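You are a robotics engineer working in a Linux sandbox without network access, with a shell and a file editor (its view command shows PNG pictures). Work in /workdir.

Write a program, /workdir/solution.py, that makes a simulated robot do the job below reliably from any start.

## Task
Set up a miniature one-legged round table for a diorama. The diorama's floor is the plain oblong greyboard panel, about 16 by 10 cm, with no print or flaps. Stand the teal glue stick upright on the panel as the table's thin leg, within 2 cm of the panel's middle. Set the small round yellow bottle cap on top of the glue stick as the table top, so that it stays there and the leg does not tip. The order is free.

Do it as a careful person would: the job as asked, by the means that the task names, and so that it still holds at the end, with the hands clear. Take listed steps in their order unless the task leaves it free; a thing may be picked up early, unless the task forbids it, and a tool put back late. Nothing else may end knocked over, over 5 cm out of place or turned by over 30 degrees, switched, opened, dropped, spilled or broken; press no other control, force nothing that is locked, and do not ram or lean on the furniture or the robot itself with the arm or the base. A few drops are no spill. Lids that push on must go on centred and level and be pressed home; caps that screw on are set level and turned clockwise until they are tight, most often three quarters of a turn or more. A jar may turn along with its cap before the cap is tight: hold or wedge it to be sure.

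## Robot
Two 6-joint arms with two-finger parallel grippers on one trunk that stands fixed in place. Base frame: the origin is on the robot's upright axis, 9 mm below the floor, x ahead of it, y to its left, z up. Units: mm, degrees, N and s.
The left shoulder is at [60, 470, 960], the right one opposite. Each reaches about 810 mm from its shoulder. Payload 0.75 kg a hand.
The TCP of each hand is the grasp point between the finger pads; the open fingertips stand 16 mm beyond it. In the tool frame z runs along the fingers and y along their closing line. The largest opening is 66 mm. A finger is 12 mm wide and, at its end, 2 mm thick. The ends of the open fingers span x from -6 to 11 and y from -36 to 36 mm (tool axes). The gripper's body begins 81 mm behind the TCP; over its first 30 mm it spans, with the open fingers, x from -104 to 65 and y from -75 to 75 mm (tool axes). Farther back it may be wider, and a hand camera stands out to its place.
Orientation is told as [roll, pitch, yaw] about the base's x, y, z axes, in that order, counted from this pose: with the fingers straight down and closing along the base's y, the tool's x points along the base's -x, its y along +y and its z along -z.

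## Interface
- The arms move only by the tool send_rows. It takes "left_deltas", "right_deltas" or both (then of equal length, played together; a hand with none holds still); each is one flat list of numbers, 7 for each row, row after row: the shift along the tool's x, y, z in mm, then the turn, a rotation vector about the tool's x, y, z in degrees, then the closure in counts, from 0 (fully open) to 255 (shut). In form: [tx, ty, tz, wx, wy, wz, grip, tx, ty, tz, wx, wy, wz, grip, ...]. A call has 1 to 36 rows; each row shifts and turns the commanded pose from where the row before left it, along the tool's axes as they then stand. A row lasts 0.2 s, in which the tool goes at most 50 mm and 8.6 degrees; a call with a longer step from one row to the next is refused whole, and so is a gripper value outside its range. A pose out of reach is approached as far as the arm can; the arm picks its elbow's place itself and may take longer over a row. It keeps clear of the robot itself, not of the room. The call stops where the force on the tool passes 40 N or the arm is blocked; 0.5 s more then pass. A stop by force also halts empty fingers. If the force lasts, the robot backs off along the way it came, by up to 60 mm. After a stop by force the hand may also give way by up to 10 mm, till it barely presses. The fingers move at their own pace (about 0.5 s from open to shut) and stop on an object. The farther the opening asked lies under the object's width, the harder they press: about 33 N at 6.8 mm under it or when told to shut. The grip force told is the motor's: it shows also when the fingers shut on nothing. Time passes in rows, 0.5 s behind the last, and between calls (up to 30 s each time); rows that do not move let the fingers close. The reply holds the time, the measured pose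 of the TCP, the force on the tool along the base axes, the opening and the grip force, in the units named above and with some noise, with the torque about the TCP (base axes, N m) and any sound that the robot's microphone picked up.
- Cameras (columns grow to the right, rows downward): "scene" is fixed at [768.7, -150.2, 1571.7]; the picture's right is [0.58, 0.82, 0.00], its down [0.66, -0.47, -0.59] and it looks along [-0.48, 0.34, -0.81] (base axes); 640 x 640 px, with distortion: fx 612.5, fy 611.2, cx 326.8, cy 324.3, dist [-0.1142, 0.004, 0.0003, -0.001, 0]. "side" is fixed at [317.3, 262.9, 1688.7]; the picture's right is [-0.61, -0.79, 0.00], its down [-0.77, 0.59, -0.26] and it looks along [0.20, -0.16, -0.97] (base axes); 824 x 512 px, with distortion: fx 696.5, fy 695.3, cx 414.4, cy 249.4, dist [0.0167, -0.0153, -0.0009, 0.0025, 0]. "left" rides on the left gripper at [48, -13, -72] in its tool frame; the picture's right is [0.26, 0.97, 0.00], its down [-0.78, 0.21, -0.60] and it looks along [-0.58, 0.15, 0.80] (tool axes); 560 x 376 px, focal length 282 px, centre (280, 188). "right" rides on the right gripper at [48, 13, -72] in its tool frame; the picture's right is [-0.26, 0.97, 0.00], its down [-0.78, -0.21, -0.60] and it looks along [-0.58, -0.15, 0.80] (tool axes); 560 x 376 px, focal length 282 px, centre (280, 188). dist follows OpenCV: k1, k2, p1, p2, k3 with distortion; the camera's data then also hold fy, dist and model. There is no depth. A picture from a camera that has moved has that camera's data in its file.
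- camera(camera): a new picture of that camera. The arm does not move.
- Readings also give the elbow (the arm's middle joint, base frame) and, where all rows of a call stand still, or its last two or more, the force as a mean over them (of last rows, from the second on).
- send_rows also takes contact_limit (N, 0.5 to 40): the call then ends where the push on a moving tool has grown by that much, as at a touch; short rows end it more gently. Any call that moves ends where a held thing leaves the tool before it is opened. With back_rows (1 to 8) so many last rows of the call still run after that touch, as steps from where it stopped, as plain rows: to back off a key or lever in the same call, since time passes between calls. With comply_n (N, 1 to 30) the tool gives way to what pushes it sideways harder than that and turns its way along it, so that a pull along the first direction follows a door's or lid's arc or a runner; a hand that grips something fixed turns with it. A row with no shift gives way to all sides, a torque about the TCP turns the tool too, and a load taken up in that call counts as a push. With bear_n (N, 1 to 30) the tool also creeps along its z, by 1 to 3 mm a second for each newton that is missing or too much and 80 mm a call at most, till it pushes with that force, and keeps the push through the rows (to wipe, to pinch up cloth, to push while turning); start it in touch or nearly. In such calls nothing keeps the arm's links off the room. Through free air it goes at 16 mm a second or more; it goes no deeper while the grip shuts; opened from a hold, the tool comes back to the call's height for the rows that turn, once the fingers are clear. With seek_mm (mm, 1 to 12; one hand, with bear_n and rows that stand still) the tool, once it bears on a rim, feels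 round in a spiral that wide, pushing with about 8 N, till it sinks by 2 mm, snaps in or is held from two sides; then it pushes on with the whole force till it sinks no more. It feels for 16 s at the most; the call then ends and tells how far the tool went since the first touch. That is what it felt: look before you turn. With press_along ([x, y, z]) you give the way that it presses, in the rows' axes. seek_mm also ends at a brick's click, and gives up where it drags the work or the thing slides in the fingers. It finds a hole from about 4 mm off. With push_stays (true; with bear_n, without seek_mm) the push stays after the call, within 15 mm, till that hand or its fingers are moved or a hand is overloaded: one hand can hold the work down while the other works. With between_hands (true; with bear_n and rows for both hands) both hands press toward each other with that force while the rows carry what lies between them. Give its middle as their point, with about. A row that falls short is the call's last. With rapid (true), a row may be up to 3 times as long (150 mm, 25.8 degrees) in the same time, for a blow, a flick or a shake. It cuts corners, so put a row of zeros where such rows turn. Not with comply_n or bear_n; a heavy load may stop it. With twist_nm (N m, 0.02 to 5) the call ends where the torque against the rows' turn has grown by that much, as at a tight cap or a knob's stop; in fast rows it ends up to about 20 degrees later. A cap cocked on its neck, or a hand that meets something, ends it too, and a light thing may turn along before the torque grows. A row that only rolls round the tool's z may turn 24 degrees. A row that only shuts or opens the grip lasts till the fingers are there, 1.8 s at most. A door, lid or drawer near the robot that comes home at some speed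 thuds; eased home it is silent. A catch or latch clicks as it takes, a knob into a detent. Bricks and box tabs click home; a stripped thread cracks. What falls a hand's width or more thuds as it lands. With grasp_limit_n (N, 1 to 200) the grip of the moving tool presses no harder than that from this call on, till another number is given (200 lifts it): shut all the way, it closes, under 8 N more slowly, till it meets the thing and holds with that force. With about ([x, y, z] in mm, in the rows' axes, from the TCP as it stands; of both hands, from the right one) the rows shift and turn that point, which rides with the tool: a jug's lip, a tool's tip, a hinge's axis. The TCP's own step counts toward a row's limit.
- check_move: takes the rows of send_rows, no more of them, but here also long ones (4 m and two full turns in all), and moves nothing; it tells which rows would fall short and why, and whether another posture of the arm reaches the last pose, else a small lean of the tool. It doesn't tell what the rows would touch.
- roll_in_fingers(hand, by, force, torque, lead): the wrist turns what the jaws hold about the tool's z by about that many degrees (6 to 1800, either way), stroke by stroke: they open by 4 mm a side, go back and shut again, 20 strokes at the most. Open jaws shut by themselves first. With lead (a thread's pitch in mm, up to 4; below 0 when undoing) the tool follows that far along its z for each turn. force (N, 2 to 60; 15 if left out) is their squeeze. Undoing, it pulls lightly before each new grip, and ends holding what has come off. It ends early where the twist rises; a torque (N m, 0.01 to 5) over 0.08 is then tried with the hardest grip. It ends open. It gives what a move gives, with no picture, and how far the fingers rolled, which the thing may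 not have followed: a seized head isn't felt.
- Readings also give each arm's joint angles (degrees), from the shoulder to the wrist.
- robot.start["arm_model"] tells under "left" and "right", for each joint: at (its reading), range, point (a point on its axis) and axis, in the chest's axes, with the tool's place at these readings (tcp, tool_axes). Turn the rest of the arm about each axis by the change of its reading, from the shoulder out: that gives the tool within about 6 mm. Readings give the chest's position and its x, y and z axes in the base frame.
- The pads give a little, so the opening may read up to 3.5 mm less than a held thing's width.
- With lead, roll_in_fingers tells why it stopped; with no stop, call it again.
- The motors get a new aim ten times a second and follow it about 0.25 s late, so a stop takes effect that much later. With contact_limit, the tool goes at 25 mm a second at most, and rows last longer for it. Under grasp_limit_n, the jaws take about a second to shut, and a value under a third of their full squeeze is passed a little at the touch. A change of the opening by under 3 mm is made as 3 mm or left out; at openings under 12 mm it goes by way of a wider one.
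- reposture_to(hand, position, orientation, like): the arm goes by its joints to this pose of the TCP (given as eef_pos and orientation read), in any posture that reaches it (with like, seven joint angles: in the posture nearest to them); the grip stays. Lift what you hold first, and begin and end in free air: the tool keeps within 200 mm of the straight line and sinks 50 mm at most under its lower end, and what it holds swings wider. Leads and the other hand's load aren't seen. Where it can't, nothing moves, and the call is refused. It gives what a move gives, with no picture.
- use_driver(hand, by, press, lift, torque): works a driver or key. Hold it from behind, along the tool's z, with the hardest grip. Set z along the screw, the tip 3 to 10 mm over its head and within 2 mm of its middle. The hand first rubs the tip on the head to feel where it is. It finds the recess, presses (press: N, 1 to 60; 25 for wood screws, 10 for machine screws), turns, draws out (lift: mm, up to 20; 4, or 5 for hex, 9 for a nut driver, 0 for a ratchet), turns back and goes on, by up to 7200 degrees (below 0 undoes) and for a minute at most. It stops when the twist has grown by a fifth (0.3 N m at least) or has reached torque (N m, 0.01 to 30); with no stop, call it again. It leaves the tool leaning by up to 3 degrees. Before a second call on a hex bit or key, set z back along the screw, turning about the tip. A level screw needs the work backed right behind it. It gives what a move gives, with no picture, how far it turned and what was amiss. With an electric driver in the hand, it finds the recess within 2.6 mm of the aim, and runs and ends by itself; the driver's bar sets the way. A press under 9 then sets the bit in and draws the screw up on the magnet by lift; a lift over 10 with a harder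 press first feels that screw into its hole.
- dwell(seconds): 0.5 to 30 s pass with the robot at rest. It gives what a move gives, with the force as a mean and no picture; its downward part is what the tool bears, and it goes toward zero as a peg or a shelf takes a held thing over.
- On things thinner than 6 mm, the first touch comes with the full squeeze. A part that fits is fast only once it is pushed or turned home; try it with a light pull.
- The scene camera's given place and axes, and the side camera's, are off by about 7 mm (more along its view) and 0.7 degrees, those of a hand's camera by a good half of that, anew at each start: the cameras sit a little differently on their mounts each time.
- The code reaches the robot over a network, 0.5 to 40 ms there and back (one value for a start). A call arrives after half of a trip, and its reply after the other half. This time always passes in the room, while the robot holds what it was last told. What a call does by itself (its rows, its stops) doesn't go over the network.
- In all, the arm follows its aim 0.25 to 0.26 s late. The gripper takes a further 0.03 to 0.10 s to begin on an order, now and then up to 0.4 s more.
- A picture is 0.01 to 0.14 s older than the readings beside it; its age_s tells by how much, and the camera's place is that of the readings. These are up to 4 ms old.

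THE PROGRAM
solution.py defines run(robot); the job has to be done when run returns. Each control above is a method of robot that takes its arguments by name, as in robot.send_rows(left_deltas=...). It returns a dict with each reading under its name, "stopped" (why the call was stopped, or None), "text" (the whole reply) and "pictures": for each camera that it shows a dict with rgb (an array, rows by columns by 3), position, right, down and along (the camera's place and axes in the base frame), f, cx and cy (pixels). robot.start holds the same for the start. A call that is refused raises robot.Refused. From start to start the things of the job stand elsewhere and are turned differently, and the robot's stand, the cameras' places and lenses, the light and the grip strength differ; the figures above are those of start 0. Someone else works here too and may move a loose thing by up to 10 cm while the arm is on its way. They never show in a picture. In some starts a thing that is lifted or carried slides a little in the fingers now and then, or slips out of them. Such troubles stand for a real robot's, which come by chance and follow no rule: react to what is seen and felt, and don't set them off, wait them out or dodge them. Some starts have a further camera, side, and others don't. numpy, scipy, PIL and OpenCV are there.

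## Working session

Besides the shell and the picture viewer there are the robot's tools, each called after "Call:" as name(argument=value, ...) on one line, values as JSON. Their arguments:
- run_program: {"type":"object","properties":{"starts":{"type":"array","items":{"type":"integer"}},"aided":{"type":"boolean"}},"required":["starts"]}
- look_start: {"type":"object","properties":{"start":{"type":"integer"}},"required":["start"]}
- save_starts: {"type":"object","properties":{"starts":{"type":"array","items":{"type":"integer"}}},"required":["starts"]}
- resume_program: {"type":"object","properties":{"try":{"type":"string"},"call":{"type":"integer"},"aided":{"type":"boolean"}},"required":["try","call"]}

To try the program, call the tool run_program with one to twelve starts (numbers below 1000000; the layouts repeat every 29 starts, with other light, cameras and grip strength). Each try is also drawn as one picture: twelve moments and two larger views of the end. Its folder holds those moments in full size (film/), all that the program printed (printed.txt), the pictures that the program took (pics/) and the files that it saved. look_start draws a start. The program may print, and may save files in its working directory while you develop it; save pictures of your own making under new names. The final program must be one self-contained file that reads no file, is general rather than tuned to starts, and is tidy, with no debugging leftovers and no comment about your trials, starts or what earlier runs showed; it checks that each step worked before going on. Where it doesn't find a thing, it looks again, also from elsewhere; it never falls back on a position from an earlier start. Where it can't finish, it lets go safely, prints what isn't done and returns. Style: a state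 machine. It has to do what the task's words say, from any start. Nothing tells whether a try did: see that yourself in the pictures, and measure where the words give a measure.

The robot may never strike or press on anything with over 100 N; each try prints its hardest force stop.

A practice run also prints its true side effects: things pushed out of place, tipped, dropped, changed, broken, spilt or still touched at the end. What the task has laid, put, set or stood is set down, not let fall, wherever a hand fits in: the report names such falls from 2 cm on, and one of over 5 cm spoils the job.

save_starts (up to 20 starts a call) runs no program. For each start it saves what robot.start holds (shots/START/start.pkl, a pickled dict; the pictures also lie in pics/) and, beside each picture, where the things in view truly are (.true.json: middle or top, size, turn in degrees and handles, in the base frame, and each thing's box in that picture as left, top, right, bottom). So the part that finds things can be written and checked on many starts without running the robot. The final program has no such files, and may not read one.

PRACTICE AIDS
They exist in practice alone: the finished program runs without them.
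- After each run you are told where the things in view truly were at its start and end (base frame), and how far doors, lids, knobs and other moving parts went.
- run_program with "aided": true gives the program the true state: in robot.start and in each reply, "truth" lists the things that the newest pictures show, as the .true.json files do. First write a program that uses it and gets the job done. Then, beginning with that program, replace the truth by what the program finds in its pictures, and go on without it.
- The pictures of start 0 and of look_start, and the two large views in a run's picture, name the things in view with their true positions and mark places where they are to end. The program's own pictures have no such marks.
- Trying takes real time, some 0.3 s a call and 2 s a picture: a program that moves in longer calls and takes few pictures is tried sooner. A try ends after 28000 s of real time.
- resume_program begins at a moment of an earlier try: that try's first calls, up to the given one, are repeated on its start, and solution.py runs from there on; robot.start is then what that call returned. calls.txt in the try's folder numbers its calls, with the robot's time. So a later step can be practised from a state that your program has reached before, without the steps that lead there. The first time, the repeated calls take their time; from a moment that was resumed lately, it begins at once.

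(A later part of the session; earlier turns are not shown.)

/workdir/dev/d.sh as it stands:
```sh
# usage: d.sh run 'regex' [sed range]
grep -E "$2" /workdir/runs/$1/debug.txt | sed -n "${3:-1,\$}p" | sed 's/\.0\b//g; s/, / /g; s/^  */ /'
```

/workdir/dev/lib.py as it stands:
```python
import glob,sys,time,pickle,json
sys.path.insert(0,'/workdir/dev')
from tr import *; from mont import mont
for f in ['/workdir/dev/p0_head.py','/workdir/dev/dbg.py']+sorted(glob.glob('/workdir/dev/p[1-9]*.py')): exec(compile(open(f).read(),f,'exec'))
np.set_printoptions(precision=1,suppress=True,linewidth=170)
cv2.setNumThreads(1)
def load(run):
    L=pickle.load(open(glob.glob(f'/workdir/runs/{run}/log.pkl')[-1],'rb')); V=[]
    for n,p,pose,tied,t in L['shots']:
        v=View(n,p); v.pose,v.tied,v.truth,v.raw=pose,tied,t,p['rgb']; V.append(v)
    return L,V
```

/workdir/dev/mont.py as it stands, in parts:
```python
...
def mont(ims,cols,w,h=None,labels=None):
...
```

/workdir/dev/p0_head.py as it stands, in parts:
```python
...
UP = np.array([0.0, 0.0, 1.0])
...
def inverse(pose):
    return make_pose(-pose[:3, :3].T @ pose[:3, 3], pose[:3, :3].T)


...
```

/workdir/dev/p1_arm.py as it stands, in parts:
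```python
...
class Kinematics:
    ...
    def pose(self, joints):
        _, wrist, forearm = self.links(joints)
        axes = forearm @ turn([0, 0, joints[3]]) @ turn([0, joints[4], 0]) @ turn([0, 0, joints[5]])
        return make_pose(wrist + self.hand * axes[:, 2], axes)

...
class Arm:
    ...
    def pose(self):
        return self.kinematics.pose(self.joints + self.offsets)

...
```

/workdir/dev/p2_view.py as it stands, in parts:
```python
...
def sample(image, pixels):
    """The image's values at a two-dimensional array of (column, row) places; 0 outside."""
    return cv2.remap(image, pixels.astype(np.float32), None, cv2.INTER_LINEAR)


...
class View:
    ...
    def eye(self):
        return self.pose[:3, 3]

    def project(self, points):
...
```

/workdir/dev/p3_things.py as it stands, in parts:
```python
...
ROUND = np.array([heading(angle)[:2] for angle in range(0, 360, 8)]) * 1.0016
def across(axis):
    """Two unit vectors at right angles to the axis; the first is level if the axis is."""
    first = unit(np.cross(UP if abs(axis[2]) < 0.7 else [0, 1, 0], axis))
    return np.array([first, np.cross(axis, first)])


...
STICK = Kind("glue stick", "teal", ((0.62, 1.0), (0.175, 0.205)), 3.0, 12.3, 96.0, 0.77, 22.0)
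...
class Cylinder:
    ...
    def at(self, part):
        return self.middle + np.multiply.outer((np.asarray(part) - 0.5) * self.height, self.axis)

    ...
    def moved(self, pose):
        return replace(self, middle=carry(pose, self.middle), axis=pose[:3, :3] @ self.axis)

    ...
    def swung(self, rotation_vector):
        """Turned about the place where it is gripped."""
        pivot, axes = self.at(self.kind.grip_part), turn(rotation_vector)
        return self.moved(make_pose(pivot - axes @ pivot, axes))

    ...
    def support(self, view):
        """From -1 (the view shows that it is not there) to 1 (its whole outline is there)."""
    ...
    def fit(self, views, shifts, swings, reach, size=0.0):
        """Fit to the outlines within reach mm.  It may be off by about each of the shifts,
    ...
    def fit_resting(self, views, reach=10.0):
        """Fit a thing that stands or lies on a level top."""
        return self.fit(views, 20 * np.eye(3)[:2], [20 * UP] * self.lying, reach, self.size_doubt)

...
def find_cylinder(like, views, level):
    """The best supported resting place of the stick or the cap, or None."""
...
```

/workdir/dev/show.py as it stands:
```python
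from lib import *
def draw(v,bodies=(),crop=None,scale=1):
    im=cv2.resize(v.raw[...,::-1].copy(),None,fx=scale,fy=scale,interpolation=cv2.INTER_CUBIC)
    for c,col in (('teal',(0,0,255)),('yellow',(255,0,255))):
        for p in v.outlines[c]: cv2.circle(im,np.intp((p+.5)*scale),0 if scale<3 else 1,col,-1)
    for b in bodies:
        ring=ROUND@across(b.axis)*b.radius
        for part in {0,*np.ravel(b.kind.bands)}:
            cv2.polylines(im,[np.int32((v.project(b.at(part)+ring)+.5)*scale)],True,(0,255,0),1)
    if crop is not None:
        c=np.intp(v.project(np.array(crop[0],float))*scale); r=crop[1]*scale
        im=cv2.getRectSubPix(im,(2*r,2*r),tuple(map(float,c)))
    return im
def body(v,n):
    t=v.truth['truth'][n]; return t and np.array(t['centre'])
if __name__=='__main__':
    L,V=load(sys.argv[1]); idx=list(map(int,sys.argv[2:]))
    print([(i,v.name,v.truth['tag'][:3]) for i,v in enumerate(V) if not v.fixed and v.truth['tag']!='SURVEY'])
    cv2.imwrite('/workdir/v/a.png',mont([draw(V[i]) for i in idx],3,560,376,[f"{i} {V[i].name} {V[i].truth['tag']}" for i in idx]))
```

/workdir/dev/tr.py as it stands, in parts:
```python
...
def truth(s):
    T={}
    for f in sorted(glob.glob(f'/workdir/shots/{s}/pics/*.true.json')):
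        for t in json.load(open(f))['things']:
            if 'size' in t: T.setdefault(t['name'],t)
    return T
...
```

Call:
run_program(starts=[68,69,70,71,72,73], aided=true)

```text
start 68: the program ran to its end; ended at 280 s after 173 calls; force stops 0; side effects: none; picture: runs/019_start68/film.png
truly, at the start (base frame, mm): glue stick middle [522.0, 229.0, 804.0], turned -135.0 degrees; greyboard panel middle [428.0, 183.0, 793.0], turned 2.0 degrees; lid middle [495.0, 0.0, 799.0], turned 86.0 degrees; water bottle middle [487.0, 487.0, 899.0], turned 143.0 degrees; blank wall middle [612.0, -109.0, 793.0], turned to 0.0 degrees (shut 0.0, open 90.0); lot stamp middle [590.0, 444.0, 830.0], turned 176.0 degrees; greyboard blank middle [677.0, -121.0, 793.0], turned 80.0 degrees; blank wall middle [689.0, -56.0, 793.0], turned to 0.0 degrees (shut 0.0, open 90.0); blank wall middle [665.0, -186.0, 793.0], turned to 0.0 degrees (shut 0.0, open 90.0); tape roll middle [721.0, 87.0, 865.0], turned to 0.0 degrees (shut 0.0, open 360.0); blank wall middle [678.0, 326.0, 796.0], turned to 0.0 degrees (shut 0.0, open 90.0); blank wall middle [679.0, 327.0, 798.0], turned to 0.0 degrees (shut 0.0, open 90.0); blank wall middle [675.0, 321.0, 793.0], turned to 0.0 degrees (shut 0.0, open 90.0); blank wall middle [677.0, 321.0, 795.0], turned to 0.0 degrees (shut 0.0, open 90.0); grey cord middle [498.0, -404.0, 794.0]; blank wall middle [742.0, -133.0, 793.0], turned to 0.0 degrees (shut 0.0, open 90.0)
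truly, at the end (base frame, mm): glue stick middle [427.0, 180.0, 846.0], turned 165.0 degrees; greyboard panel middle [428.0, 183.0, 793.0], turned 2.0 degrees; lid middle [426.0, 180.0, 895.0], turned 137.0 degrees; water bottle middle [487.0, 487.0, 899.0], turned 143.0 degrees; grey cord middle [498.0, -404.0, 794.0]; long lilac cover middle [462.0, -620.0, 868.0], turned 128.0 degrees; lot stamp middle [590.0, 444.0, 830.0], turned 176.0 degrees; long lilac cover middle [465.0, -593.0, 796.0], turned 128.0 degrees
truly, parts that move: blank wall turns from 0 (shut) to 90 (open) degrees: 0 at the start, 0 to 0 on the way, 0 at the end; blank wall turns from 0 (shut) to 90 (open) degrees: 0 at the start, 0 to 0 on the way, 0 at the end; blank wall turns from 0 (shut) to 90 (open) degrees: 0 at the start, 0 to 0 on the way, 0 at the end; tape roll turns from 0 (shut) to 360 (open) degrees: 0 at the start, 0 to 0 on the way, 0 at the end; blank wall turns from 0 (shut) to 90 (open) degrees: 0 at the start, 0 to 0 on the way, 0 at the end; blank wall turns from 0 (shut) to 90 (open) degrees: 0 at the start, 0 to 0 on the way, 0 at the end; blank wall turns from 0 (shut) to 90 (open) degrees: 0 at the start, 0 to 0 on the way, 0 at the end; blank wall turns from 0 (shut) to 90 (open) degrees: 0 at the start, 0 to 0 on the way, 0 at the end
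Setback in APPROACH: the glue stick is not seen where it was
Done: the stick stands 2 mm from the panel's middle with the cap on top.

start 69: the program crashed; ended at 13 s after 8 calls; force stops 0; side effects: none; picture: runs/019_start69/film.png
truly, at the start (base frame, mm): glue stick middle [459.0, 221.0, 857.0], turned -7.0 degrees; greyboard panel middle [523.0, 22.0, 810.0], turned 178.0 degrees; lid middle [566.0, -95.0, 815.0], turned 88.0 degrees; lot stamp middle [639.0, 353.0, 846.0], turned 178.0 degrees
truly, at the end (base frame, mm): glue stick middle [459.0, 221.0, 857.0], turned -7.0 degrees; greyboard panel middle [523.0, 22.0, 810.0], turned 178.0 degrees; lid middle [566.0, -95.0, 815.0], turned 88.0 degrees; grey cord middle [556.0, -389.0, 811.0]; water bottle middle [519.0, 598.0, 915.0], turned -138.0 degrees
Traceback (most recent call last):
  File "solution.py", line 1631, in run
    return debug_run(Job(robot))  #DBG
  File "solution.py", line 115, in debug_run
    try: job.run()  #DBG
         ~~~~~~~^^
  File "solution.py", line 1333, in run
    state = steps[state]()
  File "solution.py", line 1442, in survey
    stick, cap = self.find_things()
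                 ~~~~~~~~~~~~~~~~^^
  File "solution.py", line 1381, in find_things
    return stick, self.cap_on(stick) or find_cylinder(self.things[CAP], self.views, self.bench.height)
                                        ~~~~~~~~~~~~~^^^^^^^^^^^^^^^^^^^^^^^^^^^^^^^^^^^^^^^^^^^^^^^^^
  File "solution.py", line 941, in find_cylinder
    found = [body.fit_resting(views) for body in rough[:5]]
             ~~~~~~~~~~~~~~~~^^^^^^^
  File "solution.py", line 889, in fit_resting
    return self.fit(views, 20 * np.eye(3)[:2], [20 * UP] * self.lying, reach, self.size_doubt)
           ~~~~~~~~^^^^^^^^^^^^^^^^^^^^^^^^^^^^^^^^^^^^^^^^^^^^^^^^^^^^^^^^^^^^^^^^^^^^^^^^^^^
  File "solution.py", line 880, in fit
    pixels = body.traced(view)
  File "solution.py", line 818, in traced
    profile = sample(view.soft, lines)
  File "solution.py", line 370, in sample
    return cv2.remap(image, pixels.astype(np.float32), None, cv2.INTER_LINEAR)
           ~~~~~~~~~^^^^^^^^^^^^^^^^^^^^^^^^^^^^^^^^^^^^^^^^^^^^^^^^^^^^^^^^^^
cv2.error: OpenCV(4.12.0) /io/opencv/modules/imgproc/src/imgwarp.cpp:1703: error: (-215:Assertion failed) !_map1.empty() in function 'remap'

start 70: the program ran to its end; ended at 133 s after 95 calls; force stops 0; side effects: none; picture: runs/019_start70/film.png
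truly, at the start (base frame, mm): glue stick middle [537.0, 331.0, 859.0], turned -35.0 degrees; greyboard panel middle [452.0, 168.0, 810.0], turned 45.0 degrees; lid middle [514.0, -48.0, 815.0], turned 87.0 degrees; blank wall middle [637.0, -84.0, 809.0], turned to 0.0 degrees (shut 0.0, open 90.0); lot stamp middle [599.0, 398.0, 846.0], turned 177.0 degrees
truly, at the end (base frame, mm): glue stick middle [462.0, 162.0, 861.0], turned -55.0 degrees; greyboard panel middle [452.0, 168.0, 810.0], turned 45.0 degrees; lid middle [463.0, 161.0, 908.0], turned 86.0 degrees; grey cord middle [540.0, -362.0, 811.0]; long lilac cover middle [503.0, -618.0, 944.0], turned 129.0 degrees; long lilac cover middle [504.0, -620.0, 949.0], turned 130.0 degrees; long lilac cover middle [501.0, -616.0, 937.0], turned 129.0 degrees; long lilac cover middle [500.0, -614.0, 929.0], turned 129.0 degrees; long lilac cover middle [500.0, -612.0, 925.0], turned 129.0 degrees; long lilac cover middle [500.0, -617.0, 932.0], turned 129.0 degrees; long lilac cover middle [500.0, -614.0, 927.0], turned 129.0 degrees; long lilac cover middle [500.0, -612.0, 922.0], turned 129.0 degrees; long lilac cover middle [499.0, -610.0, 918.0], turned 129.0 degrees; long lilac cover middle [499.0, -611.0, 915.0], turned 129.0 degrees; long lilac cover middle [500.0, -613.0, 920.0], turned 129.0 degrees; long lilac cover middle [497.0, -609.0, 910.0], turned 129.0 degrees
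truly, parts that move: blank wall turns from 0 (shut) to 90 (open) degrees: 0 at the start, 0 to 0 on the way, 0 at the end; blank wall turns from 0 (shut) to 90 (open) degrees: 0 at the start, 0 to 0 on the way, 0 at the end; blank wall turns from 0 (shut) to 90 (open) degrees: 0 at the start, 0 to 0 on the way, 0 at the end; blank wall turns from 0 (shut) to 90 (open) degrees: 0 at the start, 0 to 0 on the way, 0 at the end; blank wall turns from 0 (shut) to 90 (open) degrees: 0 at the start, 0 to 0 on the way, 0 at the end; blank wall turns from 0 (shut) to 90 (open) degrees: 0 at the start, 0 to 0 on the way, 0 at the end; blank wall turns from 0 (shut) to 90 (open) degrees: 0 at the start, 0 to 0 on the way, 0 at the end; blank wall turns from 0 (shut) to 90 (open) degrees: 0 at the start, 0 to 0 on the way, 0 at the end
Done: the stick stands 13 mm from the panel's middle with the cap on top.

start 71: the program ran to its end; ended at 151 s after 116 calls; force stops 0; side effects: none; picture: runs/019_start71/film.png
truly, at the start (base frame, mm): glue stick middle [614.0, 320.0, 843.0], turned -69.0 degrees; greyboard panel middle [513.0, 116.0, 798.0], turned -153.0 degrees; lid middle [569.0, -19.0, 804.0], turned 93.0 degrees; water bottle middle [425.0, 594.0, 904.0], turned 167.0 degrees; lot stamp middle [604.0, 434.0, 835.0], turned -177.0 degrees; blank wall middle [697.0, -80.0, 798.0], turned to 0.0 degrees (shut 0.0, open 90.0); blank wall middle [706.0, 362.0, 802.0], turned to 0.0 degrees (shut 0.0, open 90.0); blank wall middle [705.0, 360.0, 801.0], turned to 0.0 degrees (shut 0.0, open 90.0); blank wall middle [704.0, 356.0, 799.0], turned to 0.0 degrees (shut 0.0, open 90.0); blank wall middle [703.0, 355.0, 798.0], turned to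 0.0 degrees (shut 0.0, open 90.0)
truly, at the end (base frame, mm): glue stick middle [500.0, 120.0, 845.0], turned -88.0 degrees; greyboard panel middle [513.0, 116.0, 798.0], turned -153.0 degrees; lid middle [500.0, 120.0, 887.0], turned 84.0 degrees; water bottle middle [425.0, 594.0, 904.0], turned 167.0 degrees; lot stamp middle [604.0, 434.0, 835.0], turned -177.0 degrees; grey cord middle [624.0, -387.0, 799.0]
truly, parts that move: blank wall turns from 0 (shut) to 90 (open) degrees: 0 at the start, 0 to 0 on the way, 0 at the end; blank wall turns from 0 (shut) to 90 (open) degrees: 0 at the start, 0 to 0 on the way, 0 at the end; blank wall turns from 0 (shut) to 90 (open) degrees: 0 at the start, 0 to 0 on the way, 0 at the end; blank wall turns from 0 (shut) to 90 (open) degrees: 0 at the start, 0 to 0 on the way, 0 at the end; blank wall turns from 0 (shut) to 90 (open) degrees: 0 at the start, 0 to 0 on the way, 0 at the end; blank wall turns from 0 (shut) to 90 (open) degrees: 0 at the start, 0 to 0 on the way, 0 at the end; blank wall turns from 0 (shut) to 90 (open) degrees: 0 at the start, 0 to 0 on the way, 0 at the end; blank wall turns from 0 (shut) to 90 (open) degrees: 0 at the start, 0 to 0 on the way, 0 at the end
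Done: the stick stands 12 mm from the panel's middle with the cap on top.

start 72: the program ran to its end; ended at 149 s after 118 calls; force stops 0; side effects: none; picture: runs/019_start72/film.png
truly, at the start (base frame, mm): glue stick middle [445.0, 305.0, 853.0], turned -148.0 degrees; greyboard panel middle [452.0, 167.0, 808.0], turned -113.0 degrees; lid middle [543.0, -21.0, 813.0], turned 93.0 degrees; lot stamp middle [581.0, 431.0, 844.0], turned -177.0 degrees; water bottle middle [546.0, 695.0, 913.0], turned 110.0 degrees; blank wall middle [670.0, -73.0, 808.0], turned to 0.0 degrees (shut 0.0, open 90.0); blank wall middle [682.0, 368.0, 812.0], turned to 0.0 degrees (shut 0.0, open 90.0); blank wall middle [681.0, 367.0, 811.0], turned to 0.0 degrees (shut 0.0, open 90.0); blank wall middle [681.0, 362.0, 809.0], turned to 0.0 degrees (shut 0.0, open 90.0); blank wall middle [679.0, 362.0, 808.0], turned to 0.0 degrees (shut 0.0, open 90.0); blank wall middle [740.0, -11.0, 808.0], turned to 0.0 degrees (shut 0.0, open 90.0); greyboard blank middle [736.0, -77.0, 808.0], turned 87.0 degrees; grey card tray middle [705.0, 572.0, 824.0], turned 103.0 degrees; tape roll middle [754.0, 135.0, 879.0], turned to 0.0 degrees (shut 0.0, open 360.0)
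truly, at the end (base frame, mm): glue stick middle [453.0, 167.0, 855.0], turned -159.0 degrees; greyboard panel middle [452.0, 167.0, 808.0], turned -113.0 degrees; lid middle [453.0, 167.0, 897.0], turned 75.0 degrees; lot stamp middle [581.0, 431.0, 844.0], turned -177.0 degrees; grey cord middle [574.0, -361.0, 809.0]
truly, parts that move: blank wall turns from 0 (shut) to 90 (open) degrees: 0 at the start, 0 to 0 on the way, 0 at the end; blank wall turns from 0 (shut) to 90 (open) degrees: 0 at the start, 0 to 0 on the way, 0 at the end; blank wall turns from 0 (shut) to 90 (open) degrees: 0 at the start, 0 to 0 on the way, 0 at the end; blank wall turns from 0 (shut) to 90 (open) degrees: 0 at the start, 0 to 0 on the way, 0 at the end; blank wall turns from 0 (shut) to 90 (open) degrees: 0 at the start, 0 to 0 on the way, 0 at the end; blank wall turns from 0 (shut) to 90 (open) degrees: 0 at the start, 0 to 0 on the way, 0 at the end; tape roll turns from 0 (shut) to 360 (open) degrees: 0 at the start, 0 to 0 on the way, 0 at the end; blank wall turns from 0 (shut) to 90 (open) degrees: 0 at the start, 0 to 0 on the way, 0 at the end
Done: the stick stands 1 mm from the panel's middle with the cap on top.

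start 73: the program ran to its end; ended at 146 s after 104 calls; force stops 0; side effects: none; picture: runs/019_start73/film.png
truly, at the start (base frame, mm): glue stick middle [416.0, 327.0, 849.0], turned 46.0 degrees; greyboard panel middle [480.0, 197.0, 802.0], turned -19.0 degrees; lid middle [518.0, -2.0, 808.0], turned 97.0 degrees; water bottle middle [367.0, 584.0, 908.0], turned -144.0 degrees; lot stamp middle [525.0, 452.0, 839.0], turned -173.0 degrees; blank wall middle [645.0, -17.0, 802.0], turned to 0.0 degrees (shut 0.0, open 90.0); blank wall middle [627.0, 424.0, 807.0], turned to 0.0 degrees (shut 0.0, open 90.0); blank wall middle [626.0, 423.0, 805.0], turned to 0.0 degrees (shut 0.0, open 90.0); blank wall middle [626.0, 418.0, 804.0], turned to 0.0 degrees (shut 0.0, open 90.0); blank wall middle [625.0, 417.0, 802.0], turned to 0.0 degrees (shut 0.0, open 90.0)
truly, at the end (base frame, mm): glue stick middle [479.0, 199.0, 851.0], turned 35.0 degrees; greyboard panel middle [480.0, 197.0, 802.0], turned -19.0 degrees; lid middle [479.0, 199.0, 895.0], turned 169.0 degrees; water bottle middle [367.0, 584.0, 908.0], turned -144.0 degrees; lot stamp middle [525.0, 452.0, 839.0], turned -173.0 degrees; grey cord middle [579.0, -301.0, 803.0]; long lilac cover middle [611.0, -579.0, 980.0], turned 139.0 degrees; long lilac cover middle [606.0, -570.0, 954.0], turned 139.0 degrees; long lilac cover middle [606.0, -575.0, 961.0], turned 140.0 degrees; long lilac cover middle [608.0, -575.0, 963.0], turned 139.0 degrees; long lilac cover middle [611.0, -578.0, 975.0], turned 139.0 degrees; long lilac cover middle [610.0, -577.0, 970.0], turned 139.0 degrees; long lilac cover middle [605.0, -569.0, 946.0], turned 139.0 degrees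; long lilac cover middle [606.0, -570.0, 949.0], turned 139.0 degrees; long lilac cover middle [603.0, -566.0, 937.0], turned 139.0 degrees; long lilac cover middle [605.0, -573.0, 951.0], turned 139.0 degrees
truly, parts that move: blank wall turns from 0 (shut) to 90 (open) degrees: 0 at the start, 0 to 0 on the way, 0 at the end; blank wall turns from 0 (shut) to 90 (open) degrees: 0 at the start, 0 to 0 on the way, 0 at the end; blank wall turns from 0 (shut) to 90 (open) degrees: 0 at the start, 0 to 0 on the way, 0 at the end; blank wall turns from 0 (shut) to 90 (open) degrees: 0 at the start, 0 to 0 on the way, 0 at the end; blank wall turns from 0 (shut) to 90 (open) degrees: 0 at the start, 0 to 0 on the way, 0 at the end; blank wall turns from 0 (shut) to 90 (open) degrees: 0 at the start, 0 to 0 on the way, 0 at the end; blank wall turns from 0 (shut) to 90 (open) degrees: 0 at the start, 0 to 0 on the way, 0 at the end; blank wall turns from 0 (shut) to 90 (open) degrees: 0 at the start, 0 to 0 on the way, 0 at the end
Done: the stick stands 1 mm from the panel's middle with the cap on top.
```

```bash
cd /workdir; wc -l dev/p[0-9]*.py; for r in 70 71; do sh dev/d.sh 019_start$r '^[A-Z]|plan|held|set|refit|  stick|panel|tap|seated|verdict|gripped' | cut -c1-210; echo; done
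```

```text
   97 dev/p0_head.py
  239 dev/p1_arm.py
  341 dev/p2_view.py
  248 dev/p3_things.py
  160 dev/p4_panel.py
  170 dev/p5_plan.py
  356 dev/p6_job.py
 1611 total
BEGIN 0 s
SURVEY 3 s
 panel [456.3 167.5] 46 [156 86] merit 1.33
 stick [542.7 332.3 860] tilt 0 d 25 h 101.3 sup [0.9 0.7 0 0.8] ERR [5.7 1.3 1] true tilt 0 [26 25 101] 
DECIDE 10 s
 verdict 186.1 [-23.7 -382.8 -95.2] 0
 plan glue stick 0 left 7.5 0 to [456.3 167.5 862] [0 0 1] True
APPROACH 11 s
GRASP 12 s
 gripped 24.6 [0.2 0.5 -0.6]
CARRY 13 s
ALIGN 13 s
 refit gain 0.31
 held [9.1 1.2 36.8] [-18.6 0.2 -54.2] tilt 11.6 [0.5 0.8 0 -0.1] gap 24.6 [451.1 166.6 888.8] tilt 11.6 d 25.4 h 102.5 sup [] ERR [2.1 1.6 -0.2] true tilt 1 [26 25 101]
 panel [455.5 166.7] 47 [160 86] merit 0.73
SET_DOWN 19 s
 refit gain -0.00
 held [9.1 1.2 36.8] [-18.6 0.2 -54.2] tilt 0.3 [0.8] gap 24.6 [456 167.3 871.6] tilt 0.3 d 25.4 h 102.5 sup [] ERR [2 1.3 -0.4] true tilt 11 [26 25 101]
 set [-0.3 -0.5 -0.7]
RELEASE 20 s
SURVEY 20 s
 panel [456.9 168.2] 47 [156 86] merit 0.67
 stick [467.2 161.5 862.6] tilt 0 d 25.4 h 102.7 sup [0.9 1 0 0.7] ERR [5.2 -0.5 1.6] true tilt 0 [26 25 101] 
DECIDE 28 s
 verdict 12.6 [52 -211.6 -98.3] 0
 plan bottle cap 4.5 left 37.5 2.9 to [467.4 161.5 921.6] [0 0 1] True
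APPROACH 28 s
GRASP 30 s
 gripped 30.8 [0.4 -0.2 -0.4]
CARRY 31 s
ALIGN 31 s
 refit gain 0.01
 held [5.3 0.7 12.5] [-34.4 -0 -45.8] tilt 0.5 [0.4 0.7 0 0.5] gap 30.8 [441.1 137.5 951.6] tilt 0.5 d 30.8 h 12.9 sup [] ERR [5.1 -0.5 3.6] true tilt 0 [32 32 13]
 stick [467.1 161.4 864] tilt 0 d 25.3 h 101.6 sup [0.9 0.9 0 0.4] ERR [5.1 -0.6 3] true tilt 0 [26 25 101]
SEAT_CAP 34 s
 refit gain 0.00
 held [5.1 1.1 12.7] [-33.9 -0 -46.2] tilt 0.4 [0.6 0.7 0 0.5] gap 30.8 [468.4 162.1 930.1] tilt 0.4 d 30.8 h 12.9 sup [] ERR [5.4 0.1 3.1] true tilt 1 [32 32 13]
 stick [467.5 161.3 863.8] tilt 0 d 25.3 h 101.2 sup [0.9 0.4 0.8 0 0] ERR [5.5 -0.7 2.8] true tilt 0 [26 25 101] cap-stick [0.8 0.7 66.3] true [1 0 66]
 tap [-1.2 0.1 -5.9] purchase 11.1 q [-34 27 92 -19 31 33]
 refit gain -0.00
 held [5.2 0.6 11.9] [-34.4 0 -45.8] tilt 1.9 [0.8] gap 30.8 [465.6 161.6 915.4] tilt 1.9 d 30.8 h 12.9 sup [] ERR [4.6 0.6 3.4] true tilt 3 [32 32 13]
 seated [-2.1 0.4 -5.4] 1.9 true [-1 -1 51]
RELEASE 38 s
SURVEY 38 s
 panel [457 168.2] 46 [154 86] merit 0.72
 stick [467.5 161.4 863.8] tilt 0 d 25.3 h 101.1 sup [0.3 0.4 0 0] ERR [5.5 -0.6 2.8] true tilt 0 [26 25 101] 
DECIDE 44 s
 verdict 12.7 [0.5 -0.3 -4] 2.1

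BEGIN 1 s
SURVEY 3 s
 panel [511.1 115.8] 27 [160 88] merit 1.71
 stick [615.2 321.8 842.5] tilt 0 d 24.6 h 92 sup [0.9 0 0.6 0.9] ERR [1.2 1.8 -0.5] true tilt 0 [26 25 92] 
DECIDE 10 s
 verdict 230.8 [-45.9 -340 -85.9] 0
 plan glue stick 0.3 left 15 0.2 to [511.1 115.8 844.5] [0 0 1] True
APPROACH 11 s
GRASP 13 s
 gripped 24.1 [1.1 -0.3 -0.9]
CARRY 14 s
ALIGN 14 s
 refit gain 0.20
 held [5.8 1.1 32] [-6.1 -0.3 -57] tilt 8.9 [0.3 0.8 0.3 -0.3] gap 24.1 [513.3 118.2 873.9] tilt 8.9 d 24.9 h 91.4 sup [] ERR [3.3 0.2 -0.1] true tilt 1 [26 25 92]
 panel [511.7 120.4] 25 [156 96] merit 1.37
SET_DOWN 20 s
 refit gain 0.13
 held [7.4 0.4 28.8] [-2.7 -0.5 -57.2] tilt 3.4 [0.9] gap 24.1 [508.9 116 856.1] tilt 3.4 d 24.9 h 91.4 sup [] ERR [0.9 -0 2.1] true tilt 9 [26 25 92]
 set [1.1 -0.6 3.8]
RELEASE 21 s
SURVEY 21 s
 panel [511.3 115.7] 26 [162 88] merit 1.78
 stick [500.3 121.2 840.9] tilt 0 d 24.9 h 91.9 sup [0.9 0.9 0.4 0.8] ERR [0.3 1.2 -4.1] true tilt 0 [26 25 92] 
DECIDE 29 s
 verdict 12.2 [69.6 -139.8 -87.9] 0
 plan bottle cap 7.7 left 37.5 6.2 to [500.2 121.3 894.9] [0 0 1] True
APPROACH 30 s
GRASP 32 s
 gripped 30.9 [-1.1 -0.7 1.5]
CARRY 33 s
ALIGN 33 s
 refit gain 0.04
 held [6.6 0.8 13.9] [-34.6 -0.3 -45.7] tilt 0.1 [0.3 0.5 0 0] gap 30.9 [464.7 108.7 918.4] tilt 0.1 d 30.6 h 12.7 sup [] ERR [-0.3 1.7 -1.6] true tilt 0 [32 32 13]
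 stick [500 121.4 842.9] tilt 0 d 24.9 h 91.9 sup [0.9 1 0.4 0.1] ERR [-0 1.4 -2.1] true tilt 0 [26 25 92]
SEAT_CAP 36 s
 refit gain 0.02
 held [5.9 1 14.1] [-33.6 -0.3 -46.4] tilt 1.3 [0.1 0.6 0.1 -0.1] gap 30.9 [499.8 121 904.9] tilt 1.3 d 30.6 h 12.7 sup [] ERR [-0.2 1 -2.1] true tilt 1 [32 32 13]
 stick [499.9 121.5 842.9] tilt 0 d 24.9 h 91.9 sup [1 0.2 0.8 0.3 -0.4] ERR [-0.1 1.5 -2.1] true tilt 0 [26 25 92] cap-stick [-0.1 -0.5 62] true [0 0 62]
 tap [-1.5 1.4 -8.1] purchase 9.4 q [-35 37 81 -25 31 47]
 refit gain 0.00
 held [6.4 0.9 13.2] [-34 -0.3 -46.1] tilt 1.5 [0.8] gap 30.9 [498.1 123.3 888.1] tilt 1.5 d 30.6 h 12.7 sup [] ERR [0.1 1.3 -0.9] true tilt 3 [32 32 13]
 seated [-1.9 1.8 -7.1] 1.5 true [-1 2 44]
RELEASE 40 s
SURVEY 40 s
 panel [512 116.2] 27 [162 88] merit 1.56
 stick [500.2 121.4 842.9] tilt 0 d 24.9 h 92 sup [0.3 0.2 0.1 0] ERR [0.2 1.4 -2.1] true tilt 0 [26 25 92] 
DECIDE 46 s
 verdict 12.2 [-0 0.3 -4.3] 0.9
```

```bash
cd /workdir/dev; export OMP_NUM_THREADS=1; cat > st.py <<'E'
from show import *
import os
ims=[];lab=[]
for d in sorted(glob.glob('/workdir/runs/*/log.pkl')):
    run=d.split('/')[-2]; L=pickle.load(open(d,'rb')); S=L.get('shots') if isinstance(L,dict) else None
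    if not S or 'tag' not in S[0][4]: continue
    o=[]
    for i,s in enumerate(S):
        t=s[4]
        if t['tag']=='GRASP' and t.get('gap') and 20<t['gap']<28 and i+2<len(S):
            o.append((i,t['truth']['glue stick']['tilt'],S[i+2][4]['tag'][:3],S[i+2][4]['truth']['glue stick']['tilt']))
    print(run,o)
for run in ('019_start70','019_start71','019_start72'):
    L,V=load(run); i=[i for i,v in enumerate(V) if v.truth['tag']=='ALIGN'][0]
    for v in V[i:i+4]:
        c=body(V[i+1],'glue stick')+UP*10; r=110 if v.name==V[i-1].name else 55
        ims.append(cv2.resize(draw(v,crop=(c,r),scale=3),(300,300),interpolation=cv2.INTER_AREA)); lab.append(run[4:]+v.name)
cv2.imwrite('/workdir/v/a.png',mont(ims,4,300,300,lab))
E
python st.py
```

```text
009_start58 [(10, 1, 'ALI', 1), (34, 1, 'ALI', 4)]
009_start67 [(15, 90, 'ALI', 88), (27, 90, 'ALI', 1)]
010_start58 [(10, 1, 'ALI', 1)]
010_start59 [(10, 1, 'SUR', 0), (17, 0, 'ALI', 0)]
010_start60 [(10, 1, 'ALI', 7), (76, 0, 'ALI', 0)]
010_start61 [(10, 1, 'ALI', 1)]
015_start58 [(10, 1, 'ALI', 1)]
015_start59 [(10, 0, 'ALI', 1)]
015_start60 [(10, 1, 'ALI', 2)]
016_start58 [(10, 1, 'ALI', 1)]
016_start59 [(10, 0, 'ALI', 1), (26, 0, 'SUR', 0), (33, 1, 'ALI', 0), (54, 0, 'ALI', 2), (66, 0, 'ALI', 0)]
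016_start60 [(10, 1, 'ALI', 1)]
019_start68 [(16, 90, 'ALI', 1)]
019_start69 []
019_start70 [(10, 1, 'ALI', 1)]
019_start71 [(10, 1, 'ALI', 1)]
019_start72 [(10, 0, 'ALI', 0)]
019_start73 [(10, 0, 'ALI', 0)]
```

View /workdir/v/a.png

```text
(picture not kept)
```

```bash
cd /workdir/dev; export OMP_NUM_THREADS=1
cat > ring.py <<'E'
from show import *
import dataclasses
def ringc(b,view,part=0.19):
    spokes = ROUND @ across(b.axis); facing=spokes@(view.eye-b.middle)
    spokes = spokes[facing > 0.6*facing.max()]
    pts = b.at(part + np.array([-0.05, 0, 0.05]))[:, None] + spokes * b.radius
    red = sample(view.soft, view.project(pts))[...,0]+0.1
    return np.percentile(1 - red[1] / np.minimum(red[0], red[2]),30)
K=dataclasses.replace(STICK,bands=STICK.bands[:1])
for run in ('010_start58','010_start61','016_start60','019_start68','019_start70','019_start71','019_start72','019_start73'):
    L,V=load(run); i=[i for i,v in enumerate(V) if v.truth['tag']=='ALIGN'][0]; g=V[i-1]
    s=find_cylinder(Cylinder(STICK,np.zeros(3),UP,STICK.radius,STICK.height),V[i-7:i-3],L['height']).fit_resting(V[i-7:i-1],6)
    s=replace(s,kind=K).fit([g],4*np.eye(3),[],10.)
    parts=np.arange(.1,.3,.005); print(run,'ring at',[('%.3f %.2f'%(parts[np.argmax(r)],max(r))) for r in ([ringc(s,v,p) for p in parts] for v in V[i-3:i])])
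    P=lambda v:v.pose@inverse(g.truth['mount']); W=V[i:i+4]; own=[v for v in W if v.name==g.name][0]; p=P(own); b=s.moved(p@inverse(P(g)))
    R=[]; t=time.time()
    for a in range(-16,17,2):
        c=b.swung(p[:3,1]*a).fit([own],(p[:3,:3]*[4,1,4]).T,[],12); R.append([c.support(own),ringc(c,own),sum(ringc(c,v) for v in W if v is not own)])
        if a==0: print('   slid',c.middle-b.middle)
    print((np.array(R).T*100).round().astype(int),'%.1fs'%(time.time()-t))
E
python ring.py
```

```text
010_start58 ring at ['0.200 0.12', '0.195 0.17', '0.195 0.23']
   slid [ 0.1 -0.1 -0.2]
[[  39   42   48   52   54   56   62   68   62   62   63   63   63   63   62   60   57]
 [   0   -1   -1   -1   -1   -1  -11  -59   28  -26  -43   -5   -3   -7   -8   -8 -779]
 [   7    4  -36  -32  -36  -36  -32   -8    7   -3  -18  -35  -27  -11   -4   -3  -10]] 0.8s
010_start61 ring at ['0.185 -0.01', '0.185 -0.02', '0.150 -0.04']
   slid [ 0.7  0.2 -6.8]
[[ 15  16  27  38  39  38  38  39  40  40  41  41  41  42  42  30  30]
 [ -3  -3  -2  -3  -3  -3  -1 -14  -7 -10  -2  -3  -2  -2  -2  -2  -2]
 [-15 -14 -13 -14 -18 -27 -38 -40 -26 -16 -18 -22 -20 -21 -23 -26 -20]] 0.6s
016_start60 ring at ['0.180 0.02', '0.195 -0.00', '0.220 -0.02']
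   slid [-0.   0.1 -0.1]
[[ 50  52  54  55  55  56  57  57  57  46  48  49  60  61  58  56  57]
 [ -1  -1  -1  -1  -1  -1  -1  -7  -1  -1  -3  -4  -3  -2  -3  -2  -2]
 [ -9 -14 -18 -26 -33 -38 -41 -15  12  11  -1 -14 -24 -30 -27 -23 -21]] 0.6s
019_start68 ring at ['0.225 0.24', '0.220 0.09', '0.200 0.03']
   slid [-0.5 -0.4  1. ]
[[ 48  49  49  63  65  65  66  68  79  81  83  72  70  67  66  64  59]
 [ -6  -5  -5  -4  -5  -4   0  -7  -5 -10  -2  -1  -2  -2  -4  -6  -4]
 [-16 -32 -61  -9 -14 -16 -12   3  20   7 -10 -17 -17 -15  -9  -8  -5]] 0.9s
019_start70 ring at ['0.185 0.04', '0.185 0.08', '0.185 0.14']
   slid [ 0.  -0.  -0.1]
[[ 56  59  61  63  64  74  75  77  80  80  80  80  79  78  74  71  69]
 [ -4  -7 -12  -3 -27  -9  -2 -47   9 -28 -31  -2  -2 -10 -12  -6  -4]
 [ -7  -5  -5  -1   1   5   8   8   6  -4 -13 -20 -21 -16  -9  -4  -4]] 0.6s
019_start71 ring at ['0.200 0.11', '0.195 0.15', '0.190 0.23']
   slid [ 0.  0. -0.]
[[ 70  73  79  79  79  80  81  83  83  83  83  83  82  80  76  74  67]
 [ -3 -12 -19 -56 -11  -1 -23 -25  19 -27 -33  -8  -1  -3  -4  -6  -4]
 [-43 -39 -40 -36 -32 -23 -15  -8  -6 -12 -28 -18 -12  -9  -9  -7  -7]] 0.6s
019_start72 ring at ['0.215 0.04', '0.210 0.08', '0.200 0.13']
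   slid [ -0.    0.1 -25. ]
[[ 49  52  55  60  73  83  90  92  93  93  93  92  68  66  52  33  32]
 [ -1  -1  -3  -2  -2  -9  -5 -22  10 -23 -15 -23 -11 -13 -14  -8  -5]
 [ -9 -11 -19 -32 -44 -36 -23 -11  -7 -14 -24 -30 -17 -12 -11 -67 -50]] 0.9s
019_start73 ring at ['0.290 -0.03', '0.205 -0.01', '0.175 0.07']
   slid [ 0. -0. -0.]
[[ 41  51  57  59  62  65  69  69  73  76  78  79  79  79  79  77  74]
 [ -1   0   0   0  -1  -1  -1 -16   2 -19 -16  -5  -1  -2  -2  -1  -2]
 [-46 -30 -42 -55 -60 -35 -10   7  26  29  20   6  -9 -12 -12 -11 -17]] 0.7s
```

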